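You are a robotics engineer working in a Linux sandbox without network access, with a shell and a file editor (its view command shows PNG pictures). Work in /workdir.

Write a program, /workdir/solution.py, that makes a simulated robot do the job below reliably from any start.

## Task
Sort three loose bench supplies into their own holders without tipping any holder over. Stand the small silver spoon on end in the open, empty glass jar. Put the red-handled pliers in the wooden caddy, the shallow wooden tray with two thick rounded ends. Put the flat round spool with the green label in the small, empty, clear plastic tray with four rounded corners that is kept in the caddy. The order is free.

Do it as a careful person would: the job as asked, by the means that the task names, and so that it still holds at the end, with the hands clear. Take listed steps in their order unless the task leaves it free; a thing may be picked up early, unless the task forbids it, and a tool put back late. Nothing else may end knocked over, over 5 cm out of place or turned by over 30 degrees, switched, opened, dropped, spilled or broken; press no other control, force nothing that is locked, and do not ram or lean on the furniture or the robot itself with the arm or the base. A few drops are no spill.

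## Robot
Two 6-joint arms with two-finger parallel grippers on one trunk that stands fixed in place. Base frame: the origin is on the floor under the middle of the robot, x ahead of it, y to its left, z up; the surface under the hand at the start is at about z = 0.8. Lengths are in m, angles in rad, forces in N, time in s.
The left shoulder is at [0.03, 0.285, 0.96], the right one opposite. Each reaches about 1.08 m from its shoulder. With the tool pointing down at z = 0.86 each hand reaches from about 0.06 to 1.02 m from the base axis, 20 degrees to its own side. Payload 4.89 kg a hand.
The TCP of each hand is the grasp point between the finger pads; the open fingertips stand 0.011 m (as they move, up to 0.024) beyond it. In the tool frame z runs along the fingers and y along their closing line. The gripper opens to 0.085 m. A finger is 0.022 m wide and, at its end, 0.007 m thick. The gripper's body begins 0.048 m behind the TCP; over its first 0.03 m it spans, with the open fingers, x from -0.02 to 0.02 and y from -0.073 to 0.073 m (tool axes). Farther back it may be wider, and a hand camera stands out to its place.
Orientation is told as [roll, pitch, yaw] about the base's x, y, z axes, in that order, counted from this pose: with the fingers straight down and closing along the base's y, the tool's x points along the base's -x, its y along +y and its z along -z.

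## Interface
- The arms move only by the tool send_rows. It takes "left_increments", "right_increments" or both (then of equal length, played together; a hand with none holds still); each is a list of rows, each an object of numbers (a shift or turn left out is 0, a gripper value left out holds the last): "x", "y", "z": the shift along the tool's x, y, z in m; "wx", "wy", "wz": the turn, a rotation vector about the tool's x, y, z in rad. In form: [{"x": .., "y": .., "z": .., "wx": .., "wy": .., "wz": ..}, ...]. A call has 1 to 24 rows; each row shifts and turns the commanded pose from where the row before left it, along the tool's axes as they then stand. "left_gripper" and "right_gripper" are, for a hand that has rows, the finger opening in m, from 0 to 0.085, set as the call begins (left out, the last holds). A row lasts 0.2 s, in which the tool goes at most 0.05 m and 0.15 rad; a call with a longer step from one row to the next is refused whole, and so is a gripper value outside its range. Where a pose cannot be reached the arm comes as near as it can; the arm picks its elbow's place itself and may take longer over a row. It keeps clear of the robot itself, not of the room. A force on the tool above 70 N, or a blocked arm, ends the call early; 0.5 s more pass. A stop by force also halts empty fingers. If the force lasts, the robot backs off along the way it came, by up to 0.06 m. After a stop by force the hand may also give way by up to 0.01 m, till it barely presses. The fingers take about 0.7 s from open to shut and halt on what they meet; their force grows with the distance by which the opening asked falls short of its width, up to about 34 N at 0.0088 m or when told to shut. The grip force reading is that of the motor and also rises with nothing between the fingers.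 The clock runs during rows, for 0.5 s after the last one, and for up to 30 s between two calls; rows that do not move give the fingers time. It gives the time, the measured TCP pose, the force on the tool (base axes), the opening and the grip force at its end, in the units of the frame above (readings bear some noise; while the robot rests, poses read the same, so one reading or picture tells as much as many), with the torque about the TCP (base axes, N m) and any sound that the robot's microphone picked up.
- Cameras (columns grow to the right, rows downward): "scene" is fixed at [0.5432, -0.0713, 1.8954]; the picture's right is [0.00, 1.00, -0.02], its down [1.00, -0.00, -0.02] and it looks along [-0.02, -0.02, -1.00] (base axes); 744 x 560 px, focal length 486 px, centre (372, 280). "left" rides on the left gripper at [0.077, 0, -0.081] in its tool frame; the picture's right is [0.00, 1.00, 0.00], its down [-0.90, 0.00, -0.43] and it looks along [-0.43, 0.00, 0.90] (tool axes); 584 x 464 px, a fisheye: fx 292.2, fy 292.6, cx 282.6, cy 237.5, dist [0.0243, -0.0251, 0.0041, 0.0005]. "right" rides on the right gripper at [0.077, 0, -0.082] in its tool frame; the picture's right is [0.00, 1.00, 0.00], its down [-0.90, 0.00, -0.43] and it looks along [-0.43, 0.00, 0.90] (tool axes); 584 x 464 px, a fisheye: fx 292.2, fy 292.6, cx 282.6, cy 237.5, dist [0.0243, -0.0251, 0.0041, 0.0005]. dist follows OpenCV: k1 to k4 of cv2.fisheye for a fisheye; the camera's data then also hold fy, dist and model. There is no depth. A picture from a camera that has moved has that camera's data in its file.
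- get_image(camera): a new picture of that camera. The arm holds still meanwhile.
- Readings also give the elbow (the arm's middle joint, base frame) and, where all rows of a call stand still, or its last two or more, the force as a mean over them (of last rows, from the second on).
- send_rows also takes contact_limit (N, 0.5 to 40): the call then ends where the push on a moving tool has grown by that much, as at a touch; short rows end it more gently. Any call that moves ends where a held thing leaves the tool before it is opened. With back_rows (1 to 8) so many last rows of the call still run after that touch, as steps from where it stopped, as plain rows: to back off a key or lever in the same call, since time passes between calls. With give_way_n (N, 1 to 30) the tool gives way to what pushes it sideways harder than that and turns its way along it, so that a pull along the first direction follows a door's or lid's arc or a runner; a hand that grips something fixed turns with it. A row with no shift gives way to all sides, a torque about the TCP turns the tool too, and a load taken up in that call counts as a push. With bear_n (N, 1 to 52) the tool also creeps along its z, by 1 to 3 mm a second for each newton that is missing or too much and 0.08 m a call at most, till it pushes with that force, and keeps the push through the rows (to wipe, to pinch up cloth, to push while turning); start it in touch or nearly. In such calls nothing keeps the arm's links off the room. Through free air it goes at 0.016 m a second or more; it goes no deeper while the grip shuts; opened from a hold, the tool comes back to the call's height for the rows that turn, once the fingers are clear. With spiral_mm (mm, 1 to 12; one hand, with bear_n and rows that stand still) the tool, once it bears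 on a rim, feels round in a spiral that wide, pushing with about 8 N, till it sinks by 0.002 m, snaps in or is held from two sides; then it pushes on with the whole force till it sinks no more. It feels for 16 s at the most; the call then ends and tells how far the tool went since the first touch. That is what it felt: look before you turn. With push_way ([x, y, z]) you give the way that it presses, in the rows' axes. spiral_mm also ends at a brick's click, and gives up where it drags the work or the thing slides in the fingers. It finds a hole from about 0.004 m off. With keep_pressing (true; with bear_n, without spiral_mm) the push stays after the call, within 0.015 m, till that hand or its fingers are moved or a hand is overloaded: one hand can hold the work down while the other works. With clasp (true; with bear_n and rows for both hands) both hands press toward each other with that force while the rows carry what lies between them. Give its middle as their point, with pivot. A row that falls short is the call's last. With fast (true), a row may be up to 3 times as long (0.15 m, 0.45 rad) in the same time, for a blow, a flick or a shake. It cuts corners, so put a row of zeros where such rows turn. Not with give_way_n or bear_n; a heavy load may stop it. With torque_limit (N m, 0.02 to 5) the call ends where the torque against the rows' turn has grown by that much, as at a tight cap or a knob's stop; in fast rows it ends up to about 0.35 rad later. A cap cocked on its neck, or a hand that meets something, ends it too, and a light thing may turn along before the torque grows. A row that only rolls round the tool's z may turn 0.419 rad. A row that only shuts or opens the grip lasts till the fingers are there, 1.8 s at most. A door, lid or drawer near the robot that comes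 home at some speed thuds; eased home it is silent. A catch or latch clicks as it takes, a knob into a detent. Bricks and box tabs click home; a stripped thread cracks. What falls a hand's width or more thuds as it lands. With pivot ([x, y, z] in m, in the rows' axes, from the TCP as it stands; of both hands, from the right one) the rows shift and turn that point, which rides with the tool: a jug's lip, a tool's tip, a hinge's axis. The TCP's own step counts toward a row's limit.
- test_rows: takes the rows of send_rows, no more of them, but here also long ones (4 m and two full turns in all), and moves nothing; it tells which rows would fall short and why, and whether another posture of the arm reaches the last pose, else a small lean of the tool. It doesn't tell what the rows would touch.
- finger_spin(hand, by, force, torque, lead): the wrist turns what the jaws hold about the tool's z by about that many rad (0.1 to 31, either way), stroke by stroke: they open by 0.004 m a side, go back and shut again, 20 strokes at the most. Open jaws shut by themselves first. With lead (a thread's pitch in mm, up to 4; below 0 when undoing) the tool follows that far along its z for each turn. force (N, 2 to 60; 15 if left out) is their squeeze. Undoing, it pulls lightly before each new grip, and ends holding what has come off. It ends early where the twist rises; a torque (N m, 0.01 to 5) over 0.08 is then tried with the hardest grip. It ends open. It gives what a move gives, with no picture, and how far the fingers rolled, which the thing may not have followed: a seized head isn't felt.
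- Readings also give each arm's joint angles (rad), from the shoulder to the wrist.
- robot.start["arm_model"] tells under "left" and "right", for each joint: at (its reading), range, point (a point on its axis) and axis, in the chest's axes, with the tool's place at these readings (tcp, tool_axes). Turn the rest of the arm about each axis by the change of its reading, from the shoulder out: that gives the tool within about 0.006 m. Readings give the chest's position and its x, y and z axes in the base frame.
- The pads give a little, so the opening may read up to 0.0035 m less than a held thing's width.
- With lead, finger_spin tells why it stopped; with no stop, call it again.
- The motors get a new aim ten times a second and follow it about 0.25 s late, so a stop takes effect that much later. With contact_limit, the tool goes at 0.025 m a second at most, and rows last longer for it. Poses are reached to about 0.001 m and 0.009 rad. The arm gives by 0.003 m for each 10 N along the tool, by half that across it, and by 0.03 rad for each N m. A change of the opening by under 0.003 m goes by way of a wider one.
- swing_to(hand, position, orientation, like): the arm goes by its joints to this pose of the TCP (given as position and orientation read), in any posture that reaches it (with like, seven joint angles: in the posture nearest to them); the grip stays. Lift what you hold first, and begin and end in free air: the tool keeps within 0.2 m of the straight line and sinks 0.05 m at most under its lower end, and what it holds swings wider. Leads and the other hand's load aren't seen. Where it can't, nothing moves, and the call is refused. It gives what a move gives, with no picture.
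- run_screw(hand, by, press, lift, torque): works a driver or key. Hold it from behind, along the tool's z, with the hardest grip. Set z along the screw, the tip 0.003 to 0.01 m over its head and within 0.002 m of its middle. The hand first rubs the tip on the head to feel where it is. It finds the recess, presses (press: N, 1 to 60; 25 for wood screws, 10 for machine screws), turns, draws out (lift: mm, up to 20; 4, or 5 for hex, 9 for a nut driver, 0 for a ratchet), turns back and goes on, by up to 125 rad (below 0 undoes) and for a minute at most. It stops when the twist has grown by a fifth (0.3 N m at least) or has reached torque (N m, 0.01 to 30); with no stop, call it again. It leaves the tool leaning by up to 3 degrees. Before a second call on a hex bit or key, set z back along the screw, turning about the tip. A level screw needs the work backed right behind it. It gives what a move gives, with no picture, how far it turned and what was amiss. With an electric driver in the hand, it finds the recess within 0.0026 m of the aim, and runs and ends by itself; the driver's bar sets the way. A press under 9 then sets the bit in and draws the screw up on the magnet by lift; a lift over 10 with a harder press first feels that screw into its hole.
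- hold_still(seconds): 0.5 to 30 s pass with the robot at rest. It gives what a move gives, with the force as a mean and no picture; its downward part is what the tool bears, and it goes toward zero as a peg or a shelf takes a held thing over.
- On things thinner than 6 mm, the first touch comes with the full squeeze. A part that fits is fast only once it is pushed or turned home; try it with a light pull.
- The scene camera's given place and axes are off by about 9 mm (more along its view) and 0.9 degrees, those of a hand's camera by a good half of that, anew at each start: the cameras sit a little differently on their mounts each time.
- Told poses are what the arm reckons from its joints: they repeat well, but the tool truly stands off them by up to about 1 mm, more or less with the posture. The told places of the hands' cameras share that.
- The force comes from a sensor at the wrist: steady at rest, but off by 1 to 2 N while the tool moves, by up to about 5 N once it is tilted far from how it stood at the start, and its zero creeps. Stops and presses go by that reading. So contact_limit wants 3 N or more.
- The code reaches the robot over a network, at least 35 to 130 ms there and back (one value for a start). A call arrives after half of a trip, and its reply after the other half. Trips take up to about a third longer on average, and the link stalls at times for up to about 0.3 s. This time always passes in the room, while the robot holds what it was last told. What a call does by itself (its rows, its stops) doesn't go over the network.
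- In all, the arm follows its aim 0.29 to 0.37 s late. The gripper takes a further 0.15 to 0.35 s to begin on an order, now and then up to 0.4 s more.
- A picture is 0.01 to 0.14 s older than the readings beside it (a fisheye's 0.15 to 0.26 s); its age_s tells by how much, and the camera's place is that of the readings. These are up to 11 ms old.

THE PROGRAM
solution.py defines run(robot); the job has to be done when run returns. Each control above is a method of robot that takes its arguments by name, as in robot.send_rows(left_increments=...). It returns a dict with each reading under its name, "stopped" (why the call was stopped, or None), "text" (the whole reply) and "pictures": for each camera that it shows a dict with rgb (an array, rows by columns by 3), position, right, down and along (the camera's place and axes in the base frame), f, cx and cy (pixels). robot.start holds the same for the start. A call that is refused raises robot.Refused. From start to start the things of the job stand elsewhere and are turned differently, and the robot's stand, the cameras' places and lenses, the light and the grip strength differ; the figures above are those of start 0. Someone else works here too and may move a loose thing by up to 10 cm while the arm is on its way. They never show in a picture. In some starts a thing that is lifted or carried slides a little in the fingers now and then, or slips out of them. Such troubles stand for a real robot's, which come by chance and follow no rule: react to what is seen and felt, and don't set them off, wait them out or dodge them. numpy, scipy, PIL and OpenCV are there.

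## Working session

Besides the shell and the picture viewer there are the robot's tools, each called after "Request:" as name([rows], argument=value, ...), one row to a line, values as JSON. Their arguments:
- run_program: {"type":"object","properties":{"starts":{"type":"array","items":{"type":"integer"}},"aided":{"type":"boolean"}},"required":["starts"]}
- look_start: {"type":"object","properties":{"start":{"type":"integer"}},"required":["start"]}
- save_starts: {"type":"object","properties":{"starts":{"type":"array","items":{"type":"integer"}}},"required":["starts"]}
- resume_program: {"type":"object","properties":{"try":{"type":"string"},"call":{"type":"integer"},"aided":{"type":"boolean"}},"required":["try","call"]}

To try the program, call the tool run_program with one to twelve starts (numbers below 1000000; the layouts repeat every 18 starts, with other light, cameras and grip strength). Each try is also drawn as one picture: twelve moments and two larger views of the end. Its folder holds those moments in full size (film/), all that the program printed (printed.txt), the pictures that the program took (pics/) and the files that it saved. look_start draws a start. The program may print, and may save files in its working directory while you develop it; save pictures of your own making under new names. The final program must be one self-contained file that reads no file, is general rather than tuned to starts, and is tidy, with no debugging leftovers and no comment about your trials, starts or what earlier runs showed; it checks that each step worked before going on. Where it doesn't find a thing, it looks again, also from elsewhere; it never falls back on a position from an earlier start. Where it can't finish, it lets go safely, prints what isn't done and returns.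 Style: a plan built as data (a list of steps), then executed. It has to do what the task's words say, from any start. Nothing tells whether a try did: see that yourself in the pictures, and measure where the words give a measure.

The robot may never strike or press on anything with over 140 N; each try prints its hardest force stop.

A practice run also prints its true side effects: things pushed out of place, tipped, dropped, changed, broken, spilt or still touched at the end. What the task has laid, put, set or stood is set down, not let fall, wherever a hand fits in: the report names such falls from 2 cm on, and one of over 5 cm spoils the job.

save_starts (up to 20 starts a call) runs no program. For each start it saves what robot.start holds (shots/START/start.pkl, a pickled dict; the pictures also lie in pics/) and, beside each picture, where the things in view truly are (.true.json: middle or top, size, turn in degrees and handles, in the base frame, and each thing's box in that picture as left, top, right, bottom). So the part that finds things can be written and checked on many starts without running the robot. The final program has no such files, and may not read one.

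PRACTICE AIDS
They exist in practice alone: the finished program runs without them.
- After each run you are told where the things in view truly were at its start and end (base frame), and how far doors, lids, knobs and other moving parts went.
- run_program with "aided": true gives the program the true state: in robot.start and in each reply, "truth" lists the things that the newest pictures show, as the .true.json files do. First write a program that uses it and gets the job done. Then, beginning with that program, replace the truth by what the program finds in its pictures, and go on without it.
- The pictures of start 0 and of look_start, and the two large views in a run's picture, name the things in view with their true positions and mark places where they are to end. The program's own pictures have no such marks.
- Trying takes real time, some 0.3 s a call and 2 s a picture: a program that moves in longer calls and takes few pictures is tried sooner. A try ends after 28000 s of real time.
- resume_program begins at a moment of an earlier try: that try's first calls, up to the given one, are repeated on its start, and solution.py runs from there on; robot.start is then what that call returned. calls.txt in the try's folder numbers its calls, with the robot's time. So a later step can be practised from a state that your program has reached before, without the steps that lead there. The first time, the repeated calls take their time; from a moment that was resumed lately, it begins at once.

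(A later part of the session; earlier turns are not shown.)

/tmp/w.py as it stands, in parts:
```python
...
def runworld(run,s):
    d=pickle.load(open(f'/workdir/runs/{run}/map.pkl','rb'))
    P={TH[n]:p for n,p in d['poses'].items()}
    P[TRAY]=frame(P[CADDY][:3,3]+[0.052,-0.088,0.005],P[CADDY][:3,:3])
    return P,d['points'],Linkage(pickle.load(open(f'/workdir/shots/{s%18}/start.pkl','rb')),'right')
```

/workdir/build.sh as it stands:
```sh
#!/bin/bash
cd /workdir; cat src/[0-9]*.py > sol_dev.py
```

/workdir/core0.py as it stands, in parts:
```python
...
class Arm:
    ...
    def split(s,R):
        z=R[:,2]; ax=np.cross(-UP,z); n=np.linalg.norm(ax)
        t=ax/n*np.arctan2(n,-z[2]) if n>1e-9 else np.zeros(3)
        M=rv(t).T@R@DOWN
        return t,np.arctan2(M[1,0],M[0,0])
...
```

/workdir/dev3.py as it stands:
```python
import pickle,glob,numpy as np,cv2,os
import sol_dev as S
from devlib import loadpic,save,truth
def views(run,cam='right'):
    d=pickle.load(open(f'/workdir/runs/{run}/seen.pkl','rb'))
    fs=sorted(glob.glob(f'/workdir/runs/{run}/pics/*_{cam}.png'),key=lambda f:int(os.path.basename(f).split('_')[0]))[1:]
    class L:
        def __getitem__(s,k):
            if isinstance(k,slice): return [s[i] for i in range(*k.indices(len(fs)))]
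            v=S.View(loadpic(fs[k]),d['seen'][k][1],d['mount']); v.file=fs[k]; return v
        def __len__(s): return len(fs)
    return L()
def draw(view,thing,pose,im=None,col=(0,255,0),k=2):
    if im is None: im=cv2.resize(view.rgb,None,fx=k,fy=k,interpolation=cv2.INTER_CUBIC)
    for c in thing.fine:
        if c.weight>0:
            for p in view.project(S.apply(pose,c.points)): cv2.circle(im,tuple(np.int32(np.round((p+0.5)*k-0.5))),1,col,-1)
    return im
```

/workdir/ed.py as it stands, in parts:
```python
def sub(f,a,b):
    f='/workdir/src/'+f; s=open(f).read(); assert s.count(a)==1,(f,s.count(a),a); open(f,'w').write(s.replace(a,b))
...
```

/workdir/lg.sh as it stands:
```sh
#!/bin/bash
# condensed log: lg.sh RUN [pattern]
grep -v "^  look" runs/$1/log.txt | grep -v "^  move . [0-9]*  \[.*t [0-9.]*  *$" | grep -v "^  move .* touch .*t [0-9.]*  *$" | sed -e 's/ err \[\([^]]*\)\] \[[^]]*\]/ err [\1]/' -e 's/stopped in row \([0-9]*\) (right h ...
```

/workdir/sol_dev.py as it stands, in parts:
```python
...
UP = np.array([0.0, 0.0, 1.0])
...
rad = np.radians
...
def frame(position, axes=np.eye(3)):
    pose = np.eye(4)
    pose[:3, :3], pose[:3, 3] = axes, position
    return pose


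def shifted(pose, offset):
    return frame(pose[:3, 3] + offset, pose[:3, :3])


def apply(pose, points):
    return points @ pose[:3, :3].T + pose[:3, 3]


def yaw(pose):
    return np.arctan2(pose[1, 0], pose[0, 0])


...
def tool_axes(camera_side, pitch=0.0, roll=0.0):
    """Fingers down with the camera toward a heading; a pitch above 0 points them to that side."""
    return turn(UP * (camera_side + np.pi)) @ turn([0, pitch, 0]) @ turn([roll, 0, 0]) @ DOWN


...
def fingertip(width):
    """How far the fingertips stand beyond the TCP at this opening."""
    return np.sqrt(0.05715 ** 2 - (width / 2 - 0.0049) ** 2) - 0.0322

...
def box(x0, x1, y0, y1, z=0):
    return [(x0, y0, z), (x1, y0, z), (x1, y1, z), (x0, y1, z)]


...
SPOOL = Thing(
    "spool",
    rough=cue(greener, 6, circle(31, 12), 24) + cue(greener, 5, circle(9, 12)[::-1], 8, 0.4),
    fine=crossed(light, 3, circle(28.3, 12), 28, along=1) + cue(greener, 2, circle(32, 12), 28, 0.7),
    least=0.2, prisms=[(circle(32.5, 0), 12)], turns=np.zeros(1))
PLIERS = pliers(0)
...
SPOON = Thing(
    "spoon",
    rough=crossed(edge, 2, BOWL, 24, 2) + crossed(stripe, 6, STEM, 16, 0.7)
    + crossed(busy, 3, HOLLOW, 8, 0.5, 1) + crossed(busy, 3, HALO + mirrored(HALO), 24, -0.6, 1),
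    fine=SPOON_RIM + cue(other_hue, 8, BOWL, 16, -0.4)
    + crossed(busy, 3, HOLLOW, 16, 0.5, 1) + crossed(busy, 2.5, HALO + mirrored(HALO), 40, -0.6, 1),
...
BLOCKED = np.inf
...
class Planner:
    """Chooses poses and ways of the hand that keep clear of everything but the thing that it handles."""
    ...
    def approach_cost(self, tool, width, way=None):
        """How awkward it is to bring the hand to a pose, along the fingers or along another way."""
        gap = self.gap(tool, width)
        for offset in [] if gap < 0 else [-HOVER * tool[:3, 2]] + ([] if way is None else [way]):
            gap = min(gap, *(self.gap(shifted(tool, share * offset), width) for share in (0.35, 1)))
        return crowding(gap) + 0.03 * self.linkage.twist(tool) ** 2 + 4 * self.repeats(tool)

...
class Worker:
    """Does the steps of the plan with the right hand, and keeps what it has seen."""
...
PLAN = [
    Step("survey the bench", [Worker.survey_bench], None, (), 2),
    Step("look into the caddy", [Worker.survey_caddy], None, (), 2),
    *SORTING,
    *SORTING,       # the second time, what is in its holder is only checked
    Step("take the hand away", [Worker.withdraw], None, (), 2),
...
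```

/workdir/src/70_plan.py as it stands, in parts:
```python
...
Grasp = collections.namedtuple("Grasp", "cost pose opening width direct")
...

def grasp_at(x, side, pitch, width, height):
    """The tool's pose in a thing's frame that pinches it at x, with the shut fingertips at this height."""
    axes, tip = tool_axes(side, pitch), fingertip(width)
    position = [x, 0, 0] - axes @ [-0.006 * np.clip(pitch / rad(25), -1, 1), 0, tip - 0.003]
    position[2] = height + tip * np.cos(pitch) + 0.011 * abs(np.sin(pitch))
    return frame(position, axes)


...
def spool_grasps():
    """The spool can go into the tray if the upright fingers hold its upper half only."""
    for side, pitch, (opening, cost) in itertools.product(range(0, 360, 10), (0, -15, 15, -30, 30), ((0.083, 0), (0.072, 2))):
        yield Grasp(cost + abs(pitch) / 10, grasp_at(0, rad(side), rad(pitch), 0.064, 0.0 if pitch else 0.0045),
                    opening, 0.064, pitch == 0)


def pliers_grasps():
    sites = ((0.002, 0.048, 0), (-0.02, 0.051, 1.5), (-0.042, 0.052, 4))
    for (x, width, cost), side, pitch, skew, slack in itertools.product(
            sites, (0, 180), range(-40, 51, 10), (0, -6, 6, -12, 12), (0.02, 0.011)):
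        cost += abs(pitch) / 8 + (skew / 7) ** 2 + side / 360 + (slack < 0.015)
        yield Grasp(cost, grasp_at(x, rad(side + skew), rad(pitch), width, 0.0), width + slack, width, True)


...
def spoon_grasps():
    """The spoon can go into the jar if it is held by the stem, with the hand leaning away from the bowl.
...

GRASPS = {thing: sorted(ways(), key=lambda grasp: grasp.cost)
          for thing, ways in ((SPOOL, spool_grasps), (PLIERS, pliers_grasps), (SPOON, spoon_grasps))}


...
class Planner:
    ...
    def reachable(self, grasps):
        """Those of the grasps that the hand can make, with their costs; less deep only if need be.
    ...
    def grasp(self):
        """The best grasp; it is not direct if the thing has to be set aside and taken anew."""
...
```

```bash
cd /workdir; ls runs | tail -12; for s in 38 41 43 44; do echo "--- $s"; ./lg.sh 012_start$s '!!\|TRUE\|== \|bottom\|aside' | head -40 | cut -c1-130; done
```

```text
011_start35
012_start36
012_start37
012_start38
012_start39
012_start40
012_start41
012_start42
012_start43
012_start44
012_start45
012_start47
--- 38
== survey_bench []
== survey_caddy []
== fetch ['spool', 'tray']
 bottom 0.7 [-0.4 0.2 0.] [0 0 0.]
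 TRUE spool (0.581, -0.123, 0.854) -77.0 0 (0.848, 0.86) in tool [0 -1 16.]
== carry ['spool', 'tray']
 TRUE spool (0.458, 0.037, 0.883) -153.0 0 (0.877, 0.889) in tool [-1 0 16.]
== seat_spool ['spool', 'tray']
 TRUE spool (0.422, 0.088, 0.835) -153.0 0 (0.829, 0.841) in tool [-1 -1 16.]
 TRUE spool (0.422, 0.088, 0.821) -153.0 1 (0.815, 0.828) in tool [0 0 16.]
 TRUE caddy (0.37, 0.175, 0.828) 83.0 0 (0.8, 0.856) in tool [101 6 9.]
 TRUE spool (0.421, 0.087, 0.812) -152.0 0 (0.806, 0.818) in tool [-1 -2 25.]
 TRUE tray (0.422, 0.087, 0.812) 83.0 0 (0.805, 0.818) in tool [-1 -1 25.]
== fetch ['pliers', 'caddy']
 TRUE pliers (0.721, -0.083, 0.808) -23.0 1 (0.798, 0.817) in tool [86 -27 14.]
 bottom 0.0 [4.5 2.3 0.] [0 0 3.9]
!! no pliers between the fingers
== fetch ['pliers', 'caddy']
 TRUE pliers (0.729, -0.075, 0.808) -31.0 1 (0.798, 0.817) in tool [7 9 84.]
 bottom 0.48 [1.1 -0.7 0.] [0 0 1.5]
 TRUE pliers (0.728, -0.076, 0.855) -31.0 1 (0.846, 0.865) in tool [4 9 15.]
== lay_pliers ['pliers', 'caddy']
 TRUE pliers (0.31, 0.196, 0.862) -91.0 0 (0.853, 0.871) in tool [4 7 15.]
 TRUE pliers (0.311, 0.197, 0.813) -92.0 2 (0.803, 0.823) in tool [27 4 140.]
== fetch ['spoon', 'jar']
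 bottom 0.49 [-0.5 1.6 0.] [0 0 -2.]
 TRUE spoon (0.288, -0.143, 0.807) 117.0 2 (0.8, 0.815) in tool [-8 0 20.]
 TRUE spoon (0.285, -0.137, 0.854) 117.0 2 (0.846, 0.861) in tool [-8 0 19.]
 aside [324.8 -131.4 800.] [0 0 163.5]
 TRUE spoon (0.324, -0.134, 0.847) 163.0 2 (0.84, 0.855) in tool [-8 -1 20.]
 TRUE spoon (0.324, -0.134, 0.807) 163.0 0 (0.8, 0.814) in tool [14 -2 97.]
 bottom 0.61 [0.7 0.4 0.] [0 0 -0.1]
 TRUE spoon (0.339, -0.138, 0.852) 163.0 0 (0.845, 0.859) in tool [15 -2 25.]
== carry ['spoon', 'jar']
 TRUE spoon (0.447, -0.177, 0.925) 150.0 28 (0.886, 0.965) in tool [15 -1 26.]
== stand_spoon ['spoon', 'jar']
 TRUE spoon (0.484, -0.14, 0.961) 151.0 77 (0.891, 1.03) in tool [14 -2 26.]
 TRUE spoon (0.48, -0.138, 0.865) 153.0 62 (0.799, 0.93) in tool [72 -64 109.]
== withdraw []
--- 41
== survey_bench []
== survey_caddy []
== fetch ['spool', 'tray']
 TRUE spool (0.404, -0.094, 0.806) 112.0 0 (0.8, 0.812) in tool [86 39 17.]
 bottom 0.03 [-10.2 5.2 0.] [0 0 0.]
!! no spool between the fingers
== fetch ['spool', 'tray']
 bottom 0.64 [0.1 0.4 0.] [0 0 0.]
 TRUE spool (0.403, -0.094, 0.853) 112.0 0 (0.848, 0.859) in tool [-1 1 18.]
== carry ['spool', 'tray']
 TRUE spool (0.511, 0.087, 0.884) 8.0 0 (0.878, 0.89) in tool [1 2 17.]
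== seat_spool ['spool', 'tray']
 TRUE spool (0.472, 0.138, 0.835) 8.0 0 (0.829, 0.841) in tool [1 1 17.]
 TRUE spool (0.472, 0.139, 0.82) 8.0 0 (0.814, 0.826) in tool [1 2 17.]
 TRUE spool (0.472, 0.139, 0.812) 8.0 0 (0.806, 0.818) in tool [1 2 25.]
== fetch ['pliers', 'caddy']
 bottom 0.5 [-1.6 0.1 0.] [0 0 0.4]
 TRUE pliers (0.914, -0.076, 0.854) 168.0 1 (0.845, 0.864) in tool [1 9 16.]
== lay_pliers ['pliers', 'caddy']
 TRUE pliers (0.359, 0.244, 0.86) -96.0 1 (0.851, 0.869) in tool [0 7 16.]
 TRUE pliers (0.36, 0.246, 0.813) -96.0 2 (0.803, 0.823) in tool [21 7 139.]
== fetch ['spoon', 'jar']
 bottom 0.42 [0.2 -0.7 0.] [0 0 -0.1]
 TRUE spoon (0.333, -0.116, 0.807) 117.0 1 (0.8, 0.815) in tool [0 1 23.]
 TRUE spoon (0.322, -0.095, 0.848) 118.0 1 (0.841, 0.856) in tool [-1 1 24.]
 aside [359.1 -72.8 800.] [0 0 143.5]
 TRUE spoon (0.357, -0.072, 0.847) 141.0 1 (0.84, 0.855) in tool [-1 1 23.]
 TRUE spoon (0.358, -0.073, 0.807) 141.0 0 (0.8, 0.814) in tool [15 -2 96.]
 bottom 0.56 [0.2 1.7 0.] [0 0 -1.9]
 TRUE spoon (0.357, -0.074, 0.807) 142.0 1 (0.8, 0.814) in tool [15 1 26.]
 TRUE spoon (0.369, -0.083, 0.852) 142.0 1 (0.844, 0.859) in tool [16 1 26.]
== carry ['spoon', 'jar']
 TRUE spoon (0.581, -0.149, 0.937) 160.0 28 (0.897, 0.976) in tool [15 2 26.]
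== stand_spoon ['spoon', 'jar']
 TRUE spoon (0.611, -0.106, 0.96) 162.0 77 (0.891, 1.03) in tool [16 1 26.]
 TRUE spoon (0.614, -0.106, 0.872) 163.0 77 (0.802, 0.942) in tool [59 -70 98.]
== withdraw []
--- 43
== survey_bench []
== survey_caddy []
== fetch ['spool', 'tray']
 bottom 0.66 [0.7 0.1 0.] [0 0 -0.]
 TRUE spool (0.739, -0.187, 0.806) -40.0 0 (0.8, 0.812) in tool [1 1 16.]
 TRUE spool (0.738, -0.187, 0.854) -40.0 0 (0.848, 0.86) in tool [0 1 16.]
== carry ['spool', 'tray']
 TRUE spool (0.611, -0.014, 0.884) -104.0 0 (0.878, 0.89) in tool [2 1 16.]
== seat_spool ['spool', 'tray']
 TRUE spool (0.573, 0.039, 0.835) -104.0 0 (0.829, 0.841) in tool [1 0 17.]
 TRUE spool (0.572, 0.039, 0.821) -104.0 0 (0.815, 0.827) in tool [1 0 16.]
 TRUE caddy (0.521, 0.125, 0.828) 83.0 0 (0.8, 0.856) in tool [100 11 8.]
 TRUE spool (0.572, 0.039, 0.812) -105.0 0 (0.806, 0.818) in tool [1 1 24.]
 TRUE tray (0.572, 0.038, 0.812) 83.0 0 (0.805, 0.818) in tool [0 0 24.]
== fetch ['pliers', 'caddy']
 bottom 0.44 [-0.4 -0.5 0.] [0 0 0.2]
 TRUE pliers (0.965, -0.154, 0.808) 139.0 1 (0.798, 0.817) in tool [-6 -9 16.]
 TRUE pliers (0.953, -0.143, 0.851) 139.0 1 (0.842, 0.86) in tool [-5 -8 17.]
== lay_pliers ['pliers', 'caddy']
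 TRUE pliers (0.487, 0.152, 0.862) 69.0 1 (0.853, 0.87) in tool [-6 -7 16.]
 TRUE pliers (0.487, 0.153, 0.813) 69.0 1 (0.803, 0.822) in tool [14 -5 137.]
 TRUE tray (0.572, 0.037, 0.812) 83.0 0 (0.805, 0.818) in tool [56 -142 149.]
== fetch ['spoon', 'jar']
 TRUE spoon (0.487, -0.238, 0.807) 167.0 18 (0.796, 0.819) in tool [-42 -48 7.]
 bottom 0.02 [-0.7 -1.5 0.] [0 0 -1.1]
!! no spoon between the fingers
== fetch ['spoon', 'jar']
 bottom 0.54 [2.7 0 0.] [0 0 1.4]
 TRUE spoon (0.487, -0.239, 0.807) 167.0 18 (0.796, 0.819) in tool [22 1 29.]
 TRUE spoon (0.502, -0.243, 0.852) 167.0 18 (0.84, 0.864) in tool [22 1 29.]
== carry ['spoon', 'jar']
 TRUE spoon (0.619, -0.154, 0.921) -99.0 34 (0.877, 0.965) in tool [21 0 29.]
== stand_spoon ['spoon', 'jar']
 TRUE spoon (0.573, -0.123, 0.961) -98.0 79 (0.89, 1.032) in tool [21 0 29.]
 TRUE spoon (0.571, -0.126, 0.865) -100.0 62 (0.8, 0.93) in tool [61 -47 105.]
== withdraw []
--- 44
== survey_bench []
== survey_caddy []
== fetch ['spool', 'tray']
 bottom 0.67 [-0.4 0.3 0.] [0 0 -0.]
 TRUE spool (0.603, -0.216, 0.806) -20.0 0 (0.8, 0.811) in tool [-1 1 16.]
 TRUE spool (0.603, -0.216, 0.852) -20.0 0 (0.847, 0.858) in tool [-1 0 17.]
== carry ['spool', 'tray']
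 TRUE spool (0.572, -0.05, 0.884) -172.0 0 (0.878, 0.89) in tool [1 0 17.]
== seat_spool ['spool', 'tray']
 TRUE spool (0.622, -0.011, 0.835) -170.0 0 (0.829, 0.841) in tool [1 0 17.]
 TRUE spool (0.622, -0.011, 0.82) -170.0 0 (0.815, 0.826) in tool [1 0 17.]
 TRUE caddy (0.571, 0.074, 0.828) 83.0 0 (0.8, 0.856) in tool [17 -98 9.]
 TRUE spool (0.622, -0.012, 0.812) -170.0 0 (0.806, 0.818) in tool [1 1 25.]
 TRUE tray (0.623, -0.013, 0.812) 83.0 0 (0.805, 0.818) in tool [1 2 25.]
== fetch ['pliers', 'caddy']
!! the fingers met something over the pliers
== fetch ['pliers', 'caddy']
 TRUE pliers (0.915, -0.18, 0.808) 131.0 1 (0.798, 0.817) in tool [-13 -48 149.]
 bottom 0.51 [-1.7 0.2 0.] [0 0 1.4]
 TRUE pliers (0.914, -0.181, 0.855) 131.0 1 (0.846, 0.865) in tool [-1 8 14.]
== lay_pliers ['pliers', 'caddy']
 TRUE pliers (0.51, 0.1, 0.86) -95.0 1 (0.85, 0.869) in tool [-2 6 14.]
 TRUE pliers (0.51, 0.101, 0.813) -95.0 2 (0.803, 0.824) in tool [22 5 138.]
== fetch ['spoon', 'jar']
 bottom 0.47 [0.6 0.5 0.] [0 0 1.]
 TRUE spoon (0.5, -0.239, 0.807) 87.0 2 (0.799, 0.815) in tool [10 0 17.]
 TRUE spoon (0.5, -0.238, 0.854) 86.0 2 (0.846, 0.861) in tool [10 1 17.]
 aside [513.6 -248.9 800.] [0 0 170.7]
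 TRUE spoon (0.515, -0.245, 0.847) 174.0 2 (0.839, 0.855) in tool [9 1 18.]
 TRUE spoon (0.514, -0.247, 0.807) 174.0 0 (0.8, 0.814) in tool [13 2 96.]
 bottom 0.57 [-0.6 -0.2 0.] [0 0 1.1]
 TRUE spoon (0.514, -0.246, 0.807) 172.0 2 (0.8, 0.815) in tool [14 1 26.]
 TRUE spoon (0.53, -0.249, 0.852) 172.0 2 (0.844, 0.859) in tool [14 1 26.]
== carry ['spoon', 'jar']
 TRUE spoon (0.765, -0.269, 0.925) 150.0 28 (0.886, 0.965) in tool [14 2 26.]
== stand_spoon ['spoon', 'jar']
 TRUE spoon (0.799, -0.236, 0.96) 153.0 77 (0.89, 1.03) in tool [14 1 26.]
 TRUE spoon (0.798, -0.232, 0.865) 161.0 62 (0.8, 0.93) in tool [37 -73 100.]
== withdraw []
```

```bash
cd /workdir; cat w.py; ls -la /tmp/bad*.pkl; cat > /tmp/g2.py <<'E'
from w import *
bad=pickle.load(open('/tmp/bad0.pkl','rb'))+pickle.load(open('/tmp/bad1.pkl','rb'))
def ga(x,side,pitch,roll,width,height):
    axes,tip=tool_axes(side,pitch,roll),fingertip(width)
    pose=frame([x,0,0]-axes@[-0.006*np.clip(pitch/rad(25),-1,1),0,tip-0.003],axes)
    low=apply(pose,np.array(box(-0.011,0.011,-width/2-0.004,width/2+0.004,tip)))[:,2].min()
    return shifted(pose,UP*(height-low))
W={}
res=collections.defaultdict(list)
for run,name,p in bad:
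    if run not in W: W[run]=runworld(run,int(run.split('start')[1]))
    P,R,L=W[run]; P=dict(P); th={'spool':SPOOL,'pliers':PLIERS,'spoon':SPOON}[name]
    if th is not SPOOL: P.pop(SPOOL,0)
    if th is SPOON: P.pop(PLIERS,0)
    bold=Planner(L,R[R[:,2]>0.818],P,th)
    def ok(xs,pitches,rolls,skews,sides=(0,180)):
        for (x,w,o),side,pitch,roll,skew in itertools.product(xs,sides,pitches,rolls,skews):
            if bold.approach_cost(p@ga(x,rad(side+skew),rad(pitch),rad(roll),w,0.001),o)<BLOCKED: return 1
        return 0
    if th is PLIERS:
        S=((0.002,.048,.06),(-0.02,.051,.062),(-.042,.052,.063))
        r=[ok(S,(-60,-50,50,60),(0,),(0,-12,12)), ok(S,range(-40,41,20),(-8,8),(0,-12,12)), ok(S,range(-60,61,20),(-8,8),(0,-12,12)), ok(S,range(-60,61,20),(0,),(-25,25)),
           ok(S,range(-60,61,20),(-8,8),(0,-20,20)), ok(((0.033,.026,.045),),range(-60,61,20),(0,-15,15),(0,-12,12))]
    elif th is SPOON:
        S=((-0.008,.006,.018),(0.008,.006,.018))
        r=[ok(S,(-30,0,30),(0,),(0,-12,12)),ok(S,(-30,0,30),(-15,15),(0,)),ok(S,(-30,0,30),(-25,25),(0,)),ok(S,(-45,45),(0,-25,25),(0,)),ok(((0.047,.028,.04),),(-40,-20,0,20,40),(0,),(0,-12,12)),ok(((-0.055,.008,.02),),(-40,-20,0,20,40),(0,),(0,-12,12))]
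    else:
        r=[ok(((0,.064,.072),),(-45,45),(0,),(0,),range(0,360,10)),ok(((0,.064,.072),),(-30,0,30),(-5,5),(0,),range(0,360,10))]
    res[name].append(r)
for k,v in res.items(): print(k,len(v),np.sum(v,0),np.any(v,1).sum())
E
PYTHONPATH=/workdir timeout 550 python /tmp/g2.py 2>&1 | tail -8 | cut -c1-200
```

```text
import sys; sys.path.insert(0,'/workdir')
from dev3 import *
from sol_dev import *
import sol_dev
sol_dev.dbg=lambda *a:None
TH={t.name:t for t in (BOARD,CLEANER,CADDY,SPOOL,PLIERS,SPOON,JAR,TRAY)}
def runworld(run,s):
    d=pickle.load(open(f'/workdir/runs/{run}/map.pkl','rb'))
    P={TH[n]:p for n,p in d['poses'].items()}
    P[TRAY]=frame(P[CADDY][:3,3]+[0.052,-0.088,0.005],P[CADDY][:3,:3])
    return P,d['points'],Linkage(pickle.load(open(f'/workdir/shots/{s%18}/start.pkl','rb')),'right')
-rw-r--r-- 1 agent agent  3455 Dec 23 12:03 /tmp/bad.pkl
-rw-r--r-- 1 agent agent 12044 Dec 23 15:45 /tmp/bad0.pkl
-rw-r--r-- 1 agent agent  6023 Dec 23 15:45 /tmp/bad1.pkl
Traceback (most recent call last):
  File "/tmp/g2.py", line 1, in <module>
    from w import *
  File "/tmp/w.py", line 2, in <module>
    from dev3 import *
  File "/workdir/dev3.py", line 1, in <module>
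    import pickle,glob,numpy as np,cv2,os
ModuleNotFoundError: No module named 'cv2'
```

```bash
cd /tmp; time timeout 550 python /tmp/g2.py 2>&1 | tail -8 | cut -c1-200
```

```text
pliers 73 [ 0 15 15  5 23 49] 49
spoon 25 [ 0  9 17  0  2  2] 19
spool 8 [0 0] 0
real	0m45.822s
user	0m41.446s
sys	0m4.376s
```

```bash
cd /workdir; cat > /tmp/e1.py <<'E'
import sys; sys.path.insert(0,'/workdir')
from ed import *
f='/workdir/src/70_plan.py'
sub(f,'''def grasp_at(x, side, pitch, width, height):
    """The tool's pose in a thing's frame that pinches it at x, with the shut fingertips at this height."""
    axes, tip = tool_axes(side, pitch), fingertip(width)
''','''def grasp_at(x, side, pitch, width, height, roll=0.0):
    """The tool's pose in a thing's frame that pinches it at x, with the shut fingertips at this height."""
    axes, tip = tool_axes(side, pitch, roll), fingertip(width)
''')
sub(f,'''    position[2] = height + tip * np.cos(pitch) + 0.011 * abs(np.sin(pitch))
''','''    position[2] = height + abs(axes[2]) @ [0.011, width / 2 + 0.011, tip]
''')
sub(f,'''GRASPS = {thing: sorted(ways(), key=lambda grasp: grasp.cost)
          for thing, ways in ((SPOOL, spool_grasps), (PLIERS, pliers_grasps), (SPOON, spoon_grasps))}
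''','''def leaning_grasps(x, width, opening, skews):
    """With the hand leaning sideways, a narrow part can be taken beside a wall or at the end of the arm's reach."""
    for side, pitch, roll, skew in itertools.product((0, 180), range(-45, 46, 15), (-22, -15, -8, 8, 15, 22), skews):
        yield Grasp(14 + (pitch / 20) ** 2 + (roll / 10) ** 2 + (skew / 7) ** 2,
                    grasp_at(x, rad(side + skew), rad(pitch), width, 0.0, rad(roll)), opening, width, False)


GRASPS = {thing: sorted(grasps, key=lambda grasp: grasp.cost) for thing, grasps in (
    (SPOOL, spool_grasps()),
    (PLIERS, [*pliers_grasps(), *leaning_grasps(0.034, 0.026, 0.042, (0, -12, 12))]),
    (SPOON, [*spoon_grasps(), *leaning_grasps(0.004, 0.005, 0.018, (0,))]))}
''')
E
cat ed.py; python /tmp/e1.py; ./build.sh; cat > /tmp/g3.py <<'E'
from w import *
import time
bad=pickle.load(open('/tmp/bad0.pkl','rb'))+pickle.load(open('/tmp/bad1.pkl','rb'))
W={}; res=collections.defaultdict(list)
for run,name,p in bad:
    if run not in W: W[run]=runworld(run,int(run.split('start')[1]))
    P,R,L=W[run]; P=dict(P); th={'spool':SPOOL,'pliers':PLIERS,'spoon':SPOON}[name]
    if th is SPOOL: continue
    P.pop(SPOOL,0)
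    if th is SPOON: P.pop(PLIERS,0)
    P[th]=p
    t=time.time()
    try: c=Planner(L,R,P,th).reachable(GRASPS[th])[0]; res[name].append((round(c[0]),round(np.degrees(np.arcsin(c[1].pose[2,1])))))
    except DeadEnd: res[name].append(None); print(name,np.round(p[:2,3],2),round(np.degrees(yaw(p))),end='; ')
print()
for k,v in res.items(): print(k,len(v),sum(x is not None for x in v),[x for x in v if x])
print(time.time()-t)
E
cd /tmp; timeout 560 python g3.py | cut -c1-1200
```

```text
def sub(f,a,b):
    f='/workdir/src/'+f; s=open(f).read(); assert s.count(a)==1,(f,s.count(a),a); open(f,'w').write(s.replace(a,b))
def between(f,a,b,new):
    f='/workdir/src/'+f; s=open(f).read(); i=s.index(a); j=s.index(b,i) if b else len(s); open(f,'w').write(s[:i]+new+s[j:])
pliers [ 0.96 -0.05] 123; pliers [ 0.96 -0.04] 122; pliers [ 0.97 -0.07] 116; pliers [ 1.   -0.07] 120; pliers [ 0.96 -0.02] 124; pliers [ 0.97 -0.04] 117; pliers [ 0.96 -0.02] 114; pliers [ 0.98 -0.04] 136; pliers [ 1.01 -0.08] 133; pliers [ 0.98 -0.04] 138; pliers [ 0.98 -0.04] 134; pliers [ 0.96 -0.  ] 121; pliers [ 0.99 -0.06] 114; spoon [ 0.47 -0.04] -167; spoon [ 0.48 -0.04] 168; spoon [ 0.49 -0.03] 173; spoon [ 0.43 -0.02] -173; spoon [ 0.48 -0.04] 166; spoon [ 0.5  -0.03] -173; spoon [ 0.5  -0.02] -178; spoon [ 0.46 -0.03] -166; spoon [ 0.47 -0.03] 170; spoon [ 0.47 -0.04] -177; spoon [ 0.47 -0.02] 179; spoon [ 0.47 -0.04] -177; pliers [ 1.03 -0.11] 130; pliers [ 1.06 -0.1 ] 140; pliers [ 0.98 -0.07] 139; pliers [ 1.04 -0.08] 130; pliers [ 1.   -0.09] 147; pliers [ 1.01 -0.1 ] 138; pliers [ 1.02 -0.08] 145; pliers [ 0.99 -0.05] 153; pliers [ 1.   -0.08] 131; pliers [ 1.   -0.08] 138; pliers [ 1.05 -0.07] 150; pliers [ 1.05 -0.1 ] 145; pliers [ 1.03 -0.09] 144; pliers [ 0.91 -0.05] 134; pliers [ 0.99 -0.05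] 147; pliers [ 1.02 -0.07] 134; pliers [ 0.98 -0.03] 142; pliers [ 1.05 -0.13] 141; pliers [ 1.   -0.09] 128; pliers [ 1.01 -0.09] 157; pliers [ 0.99 -0.07] 151; pliers [ 
pliers 73 0 []
spoon 25 0 []
5.889835357666016Traceback (most recent call last):
  File "/tmp/e1.py", line 4, in <module>
    sub(f,'''def grasp_at(x, side, pitch, width, height):
    ~~~^^^^^^^^^^^^^^^^^^^^^^^^^^^^^^^^^^^^^^^^^^^^^^^^^^
        """The tool's pose in a thing's frame that pinches it at x, with the shut fingertips at this height."""
        ^^^^^^^^^^^^^^^^^^^^^^^^^^^^^^^^^^^^^^^^^^^^^^^^^^^^^^^^^^^^^^^^^^^^^^^^^^^^^^^^^^^^^^^^^^^^^^^^^^^^^^^
    ...<3 lines>...
        axes, tip = tool_axes(side, pitch, roll), fingertip(width)
        ^^^^^^^^^^^^^^^^^^^^^^^^^^^^^^^^^^^^^^^^^^^^^^^^^^^^^^^^^^
    ''')
    ^^^^
  File "/workdir/ed.py", line 2, in sub
    f='/workdir/src/'+f; s=open(f).read(); assert s.count(a)==1,(f,s.count(a),a); open(f,'w').write(s.replace(a,b))
                           ~~~~^^^
FileNotFoundError: [Errno 2] No such file or directory: '/workdir/src//workdir/src/70_plan.py'
```

```bash
cd /workdir; sed -i "s#f='/workdir/src/70_plan.py'#f='70_plan.py'#" /tmp/e1.py; python /tmp/e1.py; ./build.sh; cd /tmp; timeout 560 python g3.py | cut -c1-1200
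```

```text
spoon [ 0.5  -0.03] -173; spoon [ 0.5  -0.02] -178; spoon [ 0.47 -0.02] 179; pliers [ 1.06 -0.1 ] 140; pliers [ 1.04 -0.08] 130; pliers [ 1.05 -0.07] 150; pliers [ 1.05 -0.1 ] 145; spoon [ 0.54 -0.18] 146; spoon [ 0.27 -0.2 ] 128; spoon [ 0.29 -0.23] 114; spoon [ 0.26 -0.2 ] 129; spoon [ 0.26 -0.19] -49; pliers [ 1.06 -0.05] -10; pliers [ 1.1  -0.02] 2; pliers [ 1.08 -0.02] 23; pliers [ 1.09 -0.02] -7; pliers [ 1.12 -0.1 ] -4; pliers [ 1.07 -0.07] -3; pliers [ 1.08 -0.08] 8; pliers [ 1.11 -0.07] 15; pliers [ 1.07 -0.06] 17; pliers [ 1.1  -0.01] 1; pliers [ 1.11 -0.06] -2; pliers [ 1.11 -0.04] -1; pliers [ 1.1  -0.04] 8; pliers [ 1.12 -0.06] 6; spoon [ 0.52 -0.08] -18; 
pliers 73 55 [(16, 15), (16, 15), (16, 15), (19, 22), (16, 15), (19, 22), (19, 22), (17, 14), (19, 13), (17, 14), (17, 14), (19, 22), (19, 22), (20, 21), (16, 15), (15, 8), (17, -14), (17, -14), (16, 8), (19, 22), (18, 14), (17, -14), (29, -19), (19, -22), (22, 22), (18, 7), (19, 21), (19, 22), (15, -8), (15, 8), (17, -14), (17, 14), (17, -14), (22, -21), (15, -8), (20, -21), (18, 14), (19, 13), (17, 14), (15, 8), (17, 14), (17, 14), (16, 15), (17, 14), (17, 14), (19, 21), (30, 19), (16, -8), (15, 8), (17, 14), (15, 8), (19, 15), (16, 15), (15, 8), (15, 8)]
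spoon 25 16 [(18, 14), (19, 22), (24, 22), (26, 21), (19, 22), (21, 21), (24, 22), (18, 14), (18, 14), (26, 21), (20, 22), (24, -21), (22, 22), (19, 22), (26, 21), (22, 21)]
2.314220905303955
```

```bash
cd /workdir; cp sol_dev.py solution.py; cat >> solution.py <<'E'

_g, _run, _aside, _done = Planner.grasp, run, Worker.set_aside, collections.Counter()
def _grasp(self):
    n = _done[self.thing]
    if self.thing in (PLIERS, SPOON) and n < 2:
        lo, hi = ((12, 16), (19, 25))[n]
        return self.reachable([g for g in GRASPS[self.thing] if rad(lo) < np.arcsin(abs(g.pose[2, 1])) < rad(hi)])[0][1]
    return _g(self)
def _set_aside(self):
    t = self.thing
    _aside(self)
    _done[t] += 1
Planner.grasp, Worker.set_aside = _grasp, _set_aside
PLAN[:] = [s for s in PLAN if SPOOL not in s.things]
def run(robot):
    _done.clear()
    _run(robot)
E
python -c "import solution"
```

```text
(no output)
```

Request:
run_program(starts=[36,39,42], aided=true)

```text
start 36: the program ran to its end; ended at 737 s after 457 calls; force stops 0; side effects: ring tipped; ring tipped; ring tipped; ring tipped; long bag was pushed out of place; pin was pushed out of place; picture: runs/013_start36/film.png
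truly, at the start (base frame, m): bead spoon middle [0.499, -0.236, 0.807], turned -15.0 degrees; empty bead jar middle [0.64, -0.203, 0.839], turned 142.0 degrees; pliers middle [0.879, -0.19, 0.808], turned 176.0 degrees; wooden caddy middle [0.521, 0.126, 0.828], turned 83.0 degrees; stretch cord spool middle [0.447, -0.14, 0.806], turned 78.0 degrees; clear spool tray middle [0.573, 0.038, 0.812], turned 83.0 degrees; cleaner lid middle [0.681, -0.35, 0.916], turned to -0.0 degrees (shut 0.0, open 100.0); ultrasonic cleaner middle [0.697, -0.35, 0.855], turned 90.0 degrees; ultrasonic cleaner plug middle [0.408, -0.3, 0.885], turned 90.0 degrees; beaded bangle middle [0.57, -0.51, 0.804], turned 90.0 degrees; cleaner start key middle [0.781, -0.35, 0.854], slid to -0.0 (shut 0.0, open 0.002); ultrasonic cleaner cord middle [0.496, -0.328, 0.811]; beaded bangle middle [0.66, -0.51, 0.804], turned 90.0 degrees; spool plug middle [0.489, 0.085, 0.811], turned 90.0 degrees; beading wire spool middle [0.541, 0.109, 0.812], turned 32.0 degrees; clear thread spool middle [0.497, 0.038, 0.81], turned 90.0 degrees
truly, at the end (base frame, m): bead spoon middle [0.648, -0.209, 0.865], turned 145.0 degrees; empty bead jar middle [0.64, -0.203, 0.839], turned 142.0 degrees; pliers middle [0.922, 0.065, 0.808], turned -179.0 degrees; wooden caddy middle [0.52, 0.126, 0.828], turned 83.0 degrees; stretch cord spool middle [0.447, -0.14, 0.806], turned 78.0 degrees; clear spool tray middle [0.573, 0.038, 0.812], turned 83.0 degrees; ultrasonic cleaner plug middle [0.408, -0.3, 0.885], turned 90.0 degrees; cleaner lid middle [0.681, -0.35, 0.916], turned to -0.0 degrees (shut 0.0, open 100.0); needle case cap middle [0.629, -0.038, 0.818], turned 83.0 degrees; ultrasonic cleaner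 cord middle [0.496, -0.328, 0.811]; clear thread spool middle [0.496, 0.038, 0.81], turned 90.0 degrees; ultrasonic cleaner middle [0.697, -0.35, 0.855], turned 90.0 degrees; spool plug middle [0.489, 0.085, 0.811], turned 90.0 degrees; beading wire spool middle [0.541, 0.109, 0.812], turned 32.0 degrees; UV resin lamp plug middle [0.408, 0.61, 0.885], turned 90.0 degrees; cleaner start key middle [0.781, -0.35, 0.854], slid to -0.0 (shut 0.0, open 0.002)
truly, parts that move: cleaner lid turns from 0 (shut) to 100 (open) degrees: -0 at the start, -0 to -0 on the way, -0 at the end; cleaner start key slides from 0 (shut) to 2 (open) mm: -0 at the start, -0 to -0 on the way, -0 at the end; felt polishing wheel turns from -3600 (shut) to 3600 (open) degrees: -3600 at the start, -3600 to -3600 on the way, -3600 at the end; tweezer leg turns from 0 (shut) to 2 (open) degrees: -0 at the start, -0 to -0 on the way, -0 at the end
put the pliers in the caddy: the fingers did not shut well on the pliers
put the pliers in the caddy: the fingers did not shut well on the pliers
put the pliers in the caddy: the fingers did not shut well on the pliers
put the pliers in the caddy: the fingers did not shut well on the pliers
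put the pliers in the caddy: the fingers did not shut well on the pliers
put the pliers in the caddy: the fingers did not shut well on the pliers
put the pliers in the caddy: the fingers did not shut well on the pliers
put the pliers in the caddy: the fingers did not shut well on the pliers
stand the spoon in the jar: no grasp of the spoon suits the jar
put the pliers in the caddy: the fingers did not shut well on the pliers
put the pliers in the caddy: the fingers did not shut well on the pliers
put the pliers in the caddy: the fingers did not shut well on the pliers
put the pliers in the caddy: the fingers did not shut well on the pliers
put the pliers in the caddy: the fingers did not shut well on the pliers
put the pliers in the caddy: the fingers did not shut well on the pliers
put the pliers in the caddy: the fingers did not shut well on the pliers
put the pliers in the caddy: the fingers did not shut well on the pliers
Not done: put the pliers in the caddy (the fingers did not shut well on the pliers).

start 39: the program ran to its end; ended at 774 s after 463 calls; force stops 0; side effects: pin was pushed out of place; picture: runs/013_start39/film.png
truly, at the start (base frame, m): bead spoon middle [0.409, -0.054, 0.807], turned 176.0 degrees; empty bead jar middle [0.62, -0.121, 0.839], turned -15.0 degrees; pliers middle [0.92, -0.079, 0.808], turned 131.0 degrees; wooden caddy middle [0.521, 0.176, 0.828], turned 83.0 degrees; stretch cord spool middle [0.509, -0.159, 0.806], turned -53.0 degrees; clear spool tray middle [0.573, 0.088, 0.812], turned 83.0 degrees; cleaner lid middle [0.681, -0.3, 0.916], turned to -0.0 degrees (shut 0.0, open 100.0); ultrasonic cleaner plug middle [0.408, -0.25, 0.885], turned 90.0 degrees; ultrasonic cleaner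 middle [0.697, -0.3, 0.855], turned 90.0 degrees; ultrasonic cleaner cord middle [0.496, -0.278, 0.811]; cleaner start key middle [0.781, -0.3, 0.854], slid to -0.0 (shut 0.0, open 0.002); beading wire spool middle [0.541, 0.159, 0.812], turned 32.0 degrees; glue carton middle [0.601, 0.215, 0.818], turned 83.0 degrees; spool plug middle [0.489, 0.135, 0.811], turned 90.0 degrees; small glue bottle middle [0.601, 0.223, 0.815], turned 160.0 degrees; bead reamer middle [0.566, 0.237, 0.81], turned 82.0 degrees
truly, at the end (base frame, m): bead spoon middle [0.629, -0.125, 0.865], turned 153.0 degrees; empty bead jar middle [0.62, -0.121, 0.839], turned -16.0 degrees; pliers middle [0.976, 0.08, 0.808], turned -147.0 degrees; wooden caddy middle [0.521, 0.176, 0.828], turned 83.0 degrees; stretch cord spool middle [0.509, -0.159, 0.806], turned -53.0 degrees; clear spool tray middle [0.573, 0.088, 0.812], turned 83.0 degrees; cleaner lid middle [0.681, -0.3, 0.916], turned to -0.0 degrees (shut 0.0, open 100.0); ultrasonic cleaner plug middle [0.408, -0.25, 0.885], turned 90.0 degrees; ultrasonic cleaner cord middle [0.496, -0.278, 0.811]; ultrasonic cleaner middle [0.697, -0.3, 0.855], turned 90.0 degrees; needle case cap middle [0.629, 0.012, 0.818], turned 83.0 degrees; cleaner start key middle [0.781, -0.3, 0.854], slid to -0.0 (shut 0.0, open 0.002); clear thread spool middle [0.496, 0.088, 0.81], turned 90.0 degrees; UV resin lamp plug middle [0.408, 0.66, 0.885], turned 90.0 degrees; spool plug middle [0.489, 0.135, 0.811], turned 90.0 degrees; beading wire spool middle [0.541, 0.159, 0.812], turned 32.0 degrees
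truly, parts that move: cleaner lid turns from 0 (shut) to 100 (open) degrees: -0 at the start, -0 to -0 on the way, -0 at the end; cleaner start key slides from 0 (shut) to 2 (open) mm: -0 at the start, -0 to -0 on the way, -0 at the end; tweezer leg turns from 0 (shut) to 2 (open) degrees: -0 at the start, -0 to -0 on the way, -0 at the end
put the pliers in the caddy: the fingers did not shut well on the pliers
put the pliers in the caddy: the fingers met something over the pliers
put the pliers in the caddy: the fingers did not shut well on the pliers
put the pliers in the caddy: the fingers did not shut well on the pliers
put the pliers in the caddy: the fingers did not shut well on the pliers
put the pliers in the caddy: the fingers did not shut well on the pliers
put the pliers in the caddy: the pliers slipped out of the fingers
put the pliers in the caddy: the fingers did not shut well on the pliers
stand the spoon in the jar: the spoon cannot be put in as it is held
put the pliers in the caddy: the pliers slipped out of the fingers
put the pliers in the caddy: the fingers did not shut well on the pliers
put the pliers in the caddy: the fingers did not shut well on the pliers
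put the pliers in the caddy: the fingers did not shut well on the pliers
put the pliers in the caddy: the fingers did not shut well on the pliers
put the pliers in the caddy: the fingers did not shut well on the pliers
put the pliers in the caddy: the fingers did not shut well on the pliers
put the pliers in the caddy: the fingers did not shut well on the pliers
Not done: put the pliers in the caddy (the fingers did not shut well on the pliers).

start 42: the program ran to its end; ended at 333 s after 193 calls; force stops 0; side effects: none; picture: runs/013_start42/film.png
truly, at the start (base frame, m): bead spoon middle [0.48, -0.1, 0.807], turned 90.0 degrees; empty bead jar middle [0.646, -0.158, 0.839], turned 33.0 degrees; pliers middle [0.966, -0.103, 0.808], turned 146.0 degrees; wooden caddy middle [0.571, 0.176, 0.828], turned 83.0 degrees; stretch cord spool middle [0.554, -0.146, 0.806], turned -100.0 degrees; clear spool tray middle [0.623, 0.088, 0.812], turned 83.0 degrees; ultrasonic cleaner plug middle [0.458, -0.25, 0.885], turned 90.0 degrees; cleaner lid middle [0.731, -0.3, 0.916], turned to -0.0 degrees (shut 0.0, open 100.0); spool plug middle [0.539, 0.135, 0.811], turned 90.0 degrees; beading wire spool middle [0.591, 0.159, 0.812], turned 32.0 degrees; clear thread spool middle [0.547, 0.088, 0.81], turned 90.0 degrees; glue carton middle [0.651, 0.215, 0.818], turned 83.0 degrees; bead reamer middle [0.616, 0.237, 0.81], turned 82.0 degrees; tweezer leg middle [0.567, 0.267, 0.809], turned to -0.0 degrees (shut 0.0, open 2.0); steel tweezers middle [0.572, 0.268, 0.806], turned 16.0 degrees; needle case cap middle [0.679, 0.012, 0.818], turned 83.0 degrees
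truly, at the end (base frame, m): bead spoon middle [0.651, -0.167, 0.865], turned 116.0 degrees; empty bead jar middle [0.646, -0.158, 0.839], turned 33.0 degrees; pliers middle [1.057, -0.074, 0.808], turned 130.0 degrees; wooden caddy middle [0.571, 0.176, 0.828], turned 83.0 degrees; stretch cord spool middle [0.554, -0.146, 0.806], turned -100.0 degrees; clear spool tray middle [0.623, 0.088, 0.812], turned 83.0 degrees; ultrasonic cleaner plug middle [0.458, -0.25, 0.885], turned 90.0 degrees; cleaner lid middle [0.731, -0.3, 0.916], turned to -0.0 degrees (shut 0.0, open 100.0); ultrasonic cleaner cord middle [0.546, -0.278, 0.811]; needle case cap middle [0.679, 0.012, 0.818], turned 83.0 degrees; ultrasonic cleaner middle [0.747, -0.3, 0.855], turned 90.0 degrees; clear thread spool middle [0.547, 0.088, 0.81], turned 90.0 degrees; cleaner start key middle [0.831, -0.3, 0.854], slid to -0.0 (shut 0.0, open 0.002); spool plug middle [0.539, 0.135, 0.811], turned 90.0 degrees; UV resin lamp plug middle [0.458, 0.66, 0.885], turned 90.0 degrees; beading wire spool middle [0.591, 0.159, 0.812], turned 32.0 degrees
truly, parts that move: cleaner lid turns from 0 (shut) to 100 (open) degrees: -0 at the start, -0 to -0 on the way, -0 at the end; tweezer leg turns from 0 (shut) to 2 (open) degrees: -0 at the start, -0 to -0 on the way, -0 at the end; cleaner start key slides from 0 (shut) to 2 (open) mm: -0 at the start, -0 to -0 on the way, -0 at the end
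put the pliers in the caddy: the fingers did not shut well on the pliers
put the pliers in the caddy: no pliers between the fingers
put the pliers in the caddy: the hand cannot get at the pliers
put the pliers in the caddy: the hand cannot get at the pliers
Not done: put the pliers in the caddy (the hand cannot get at the pliers).
```

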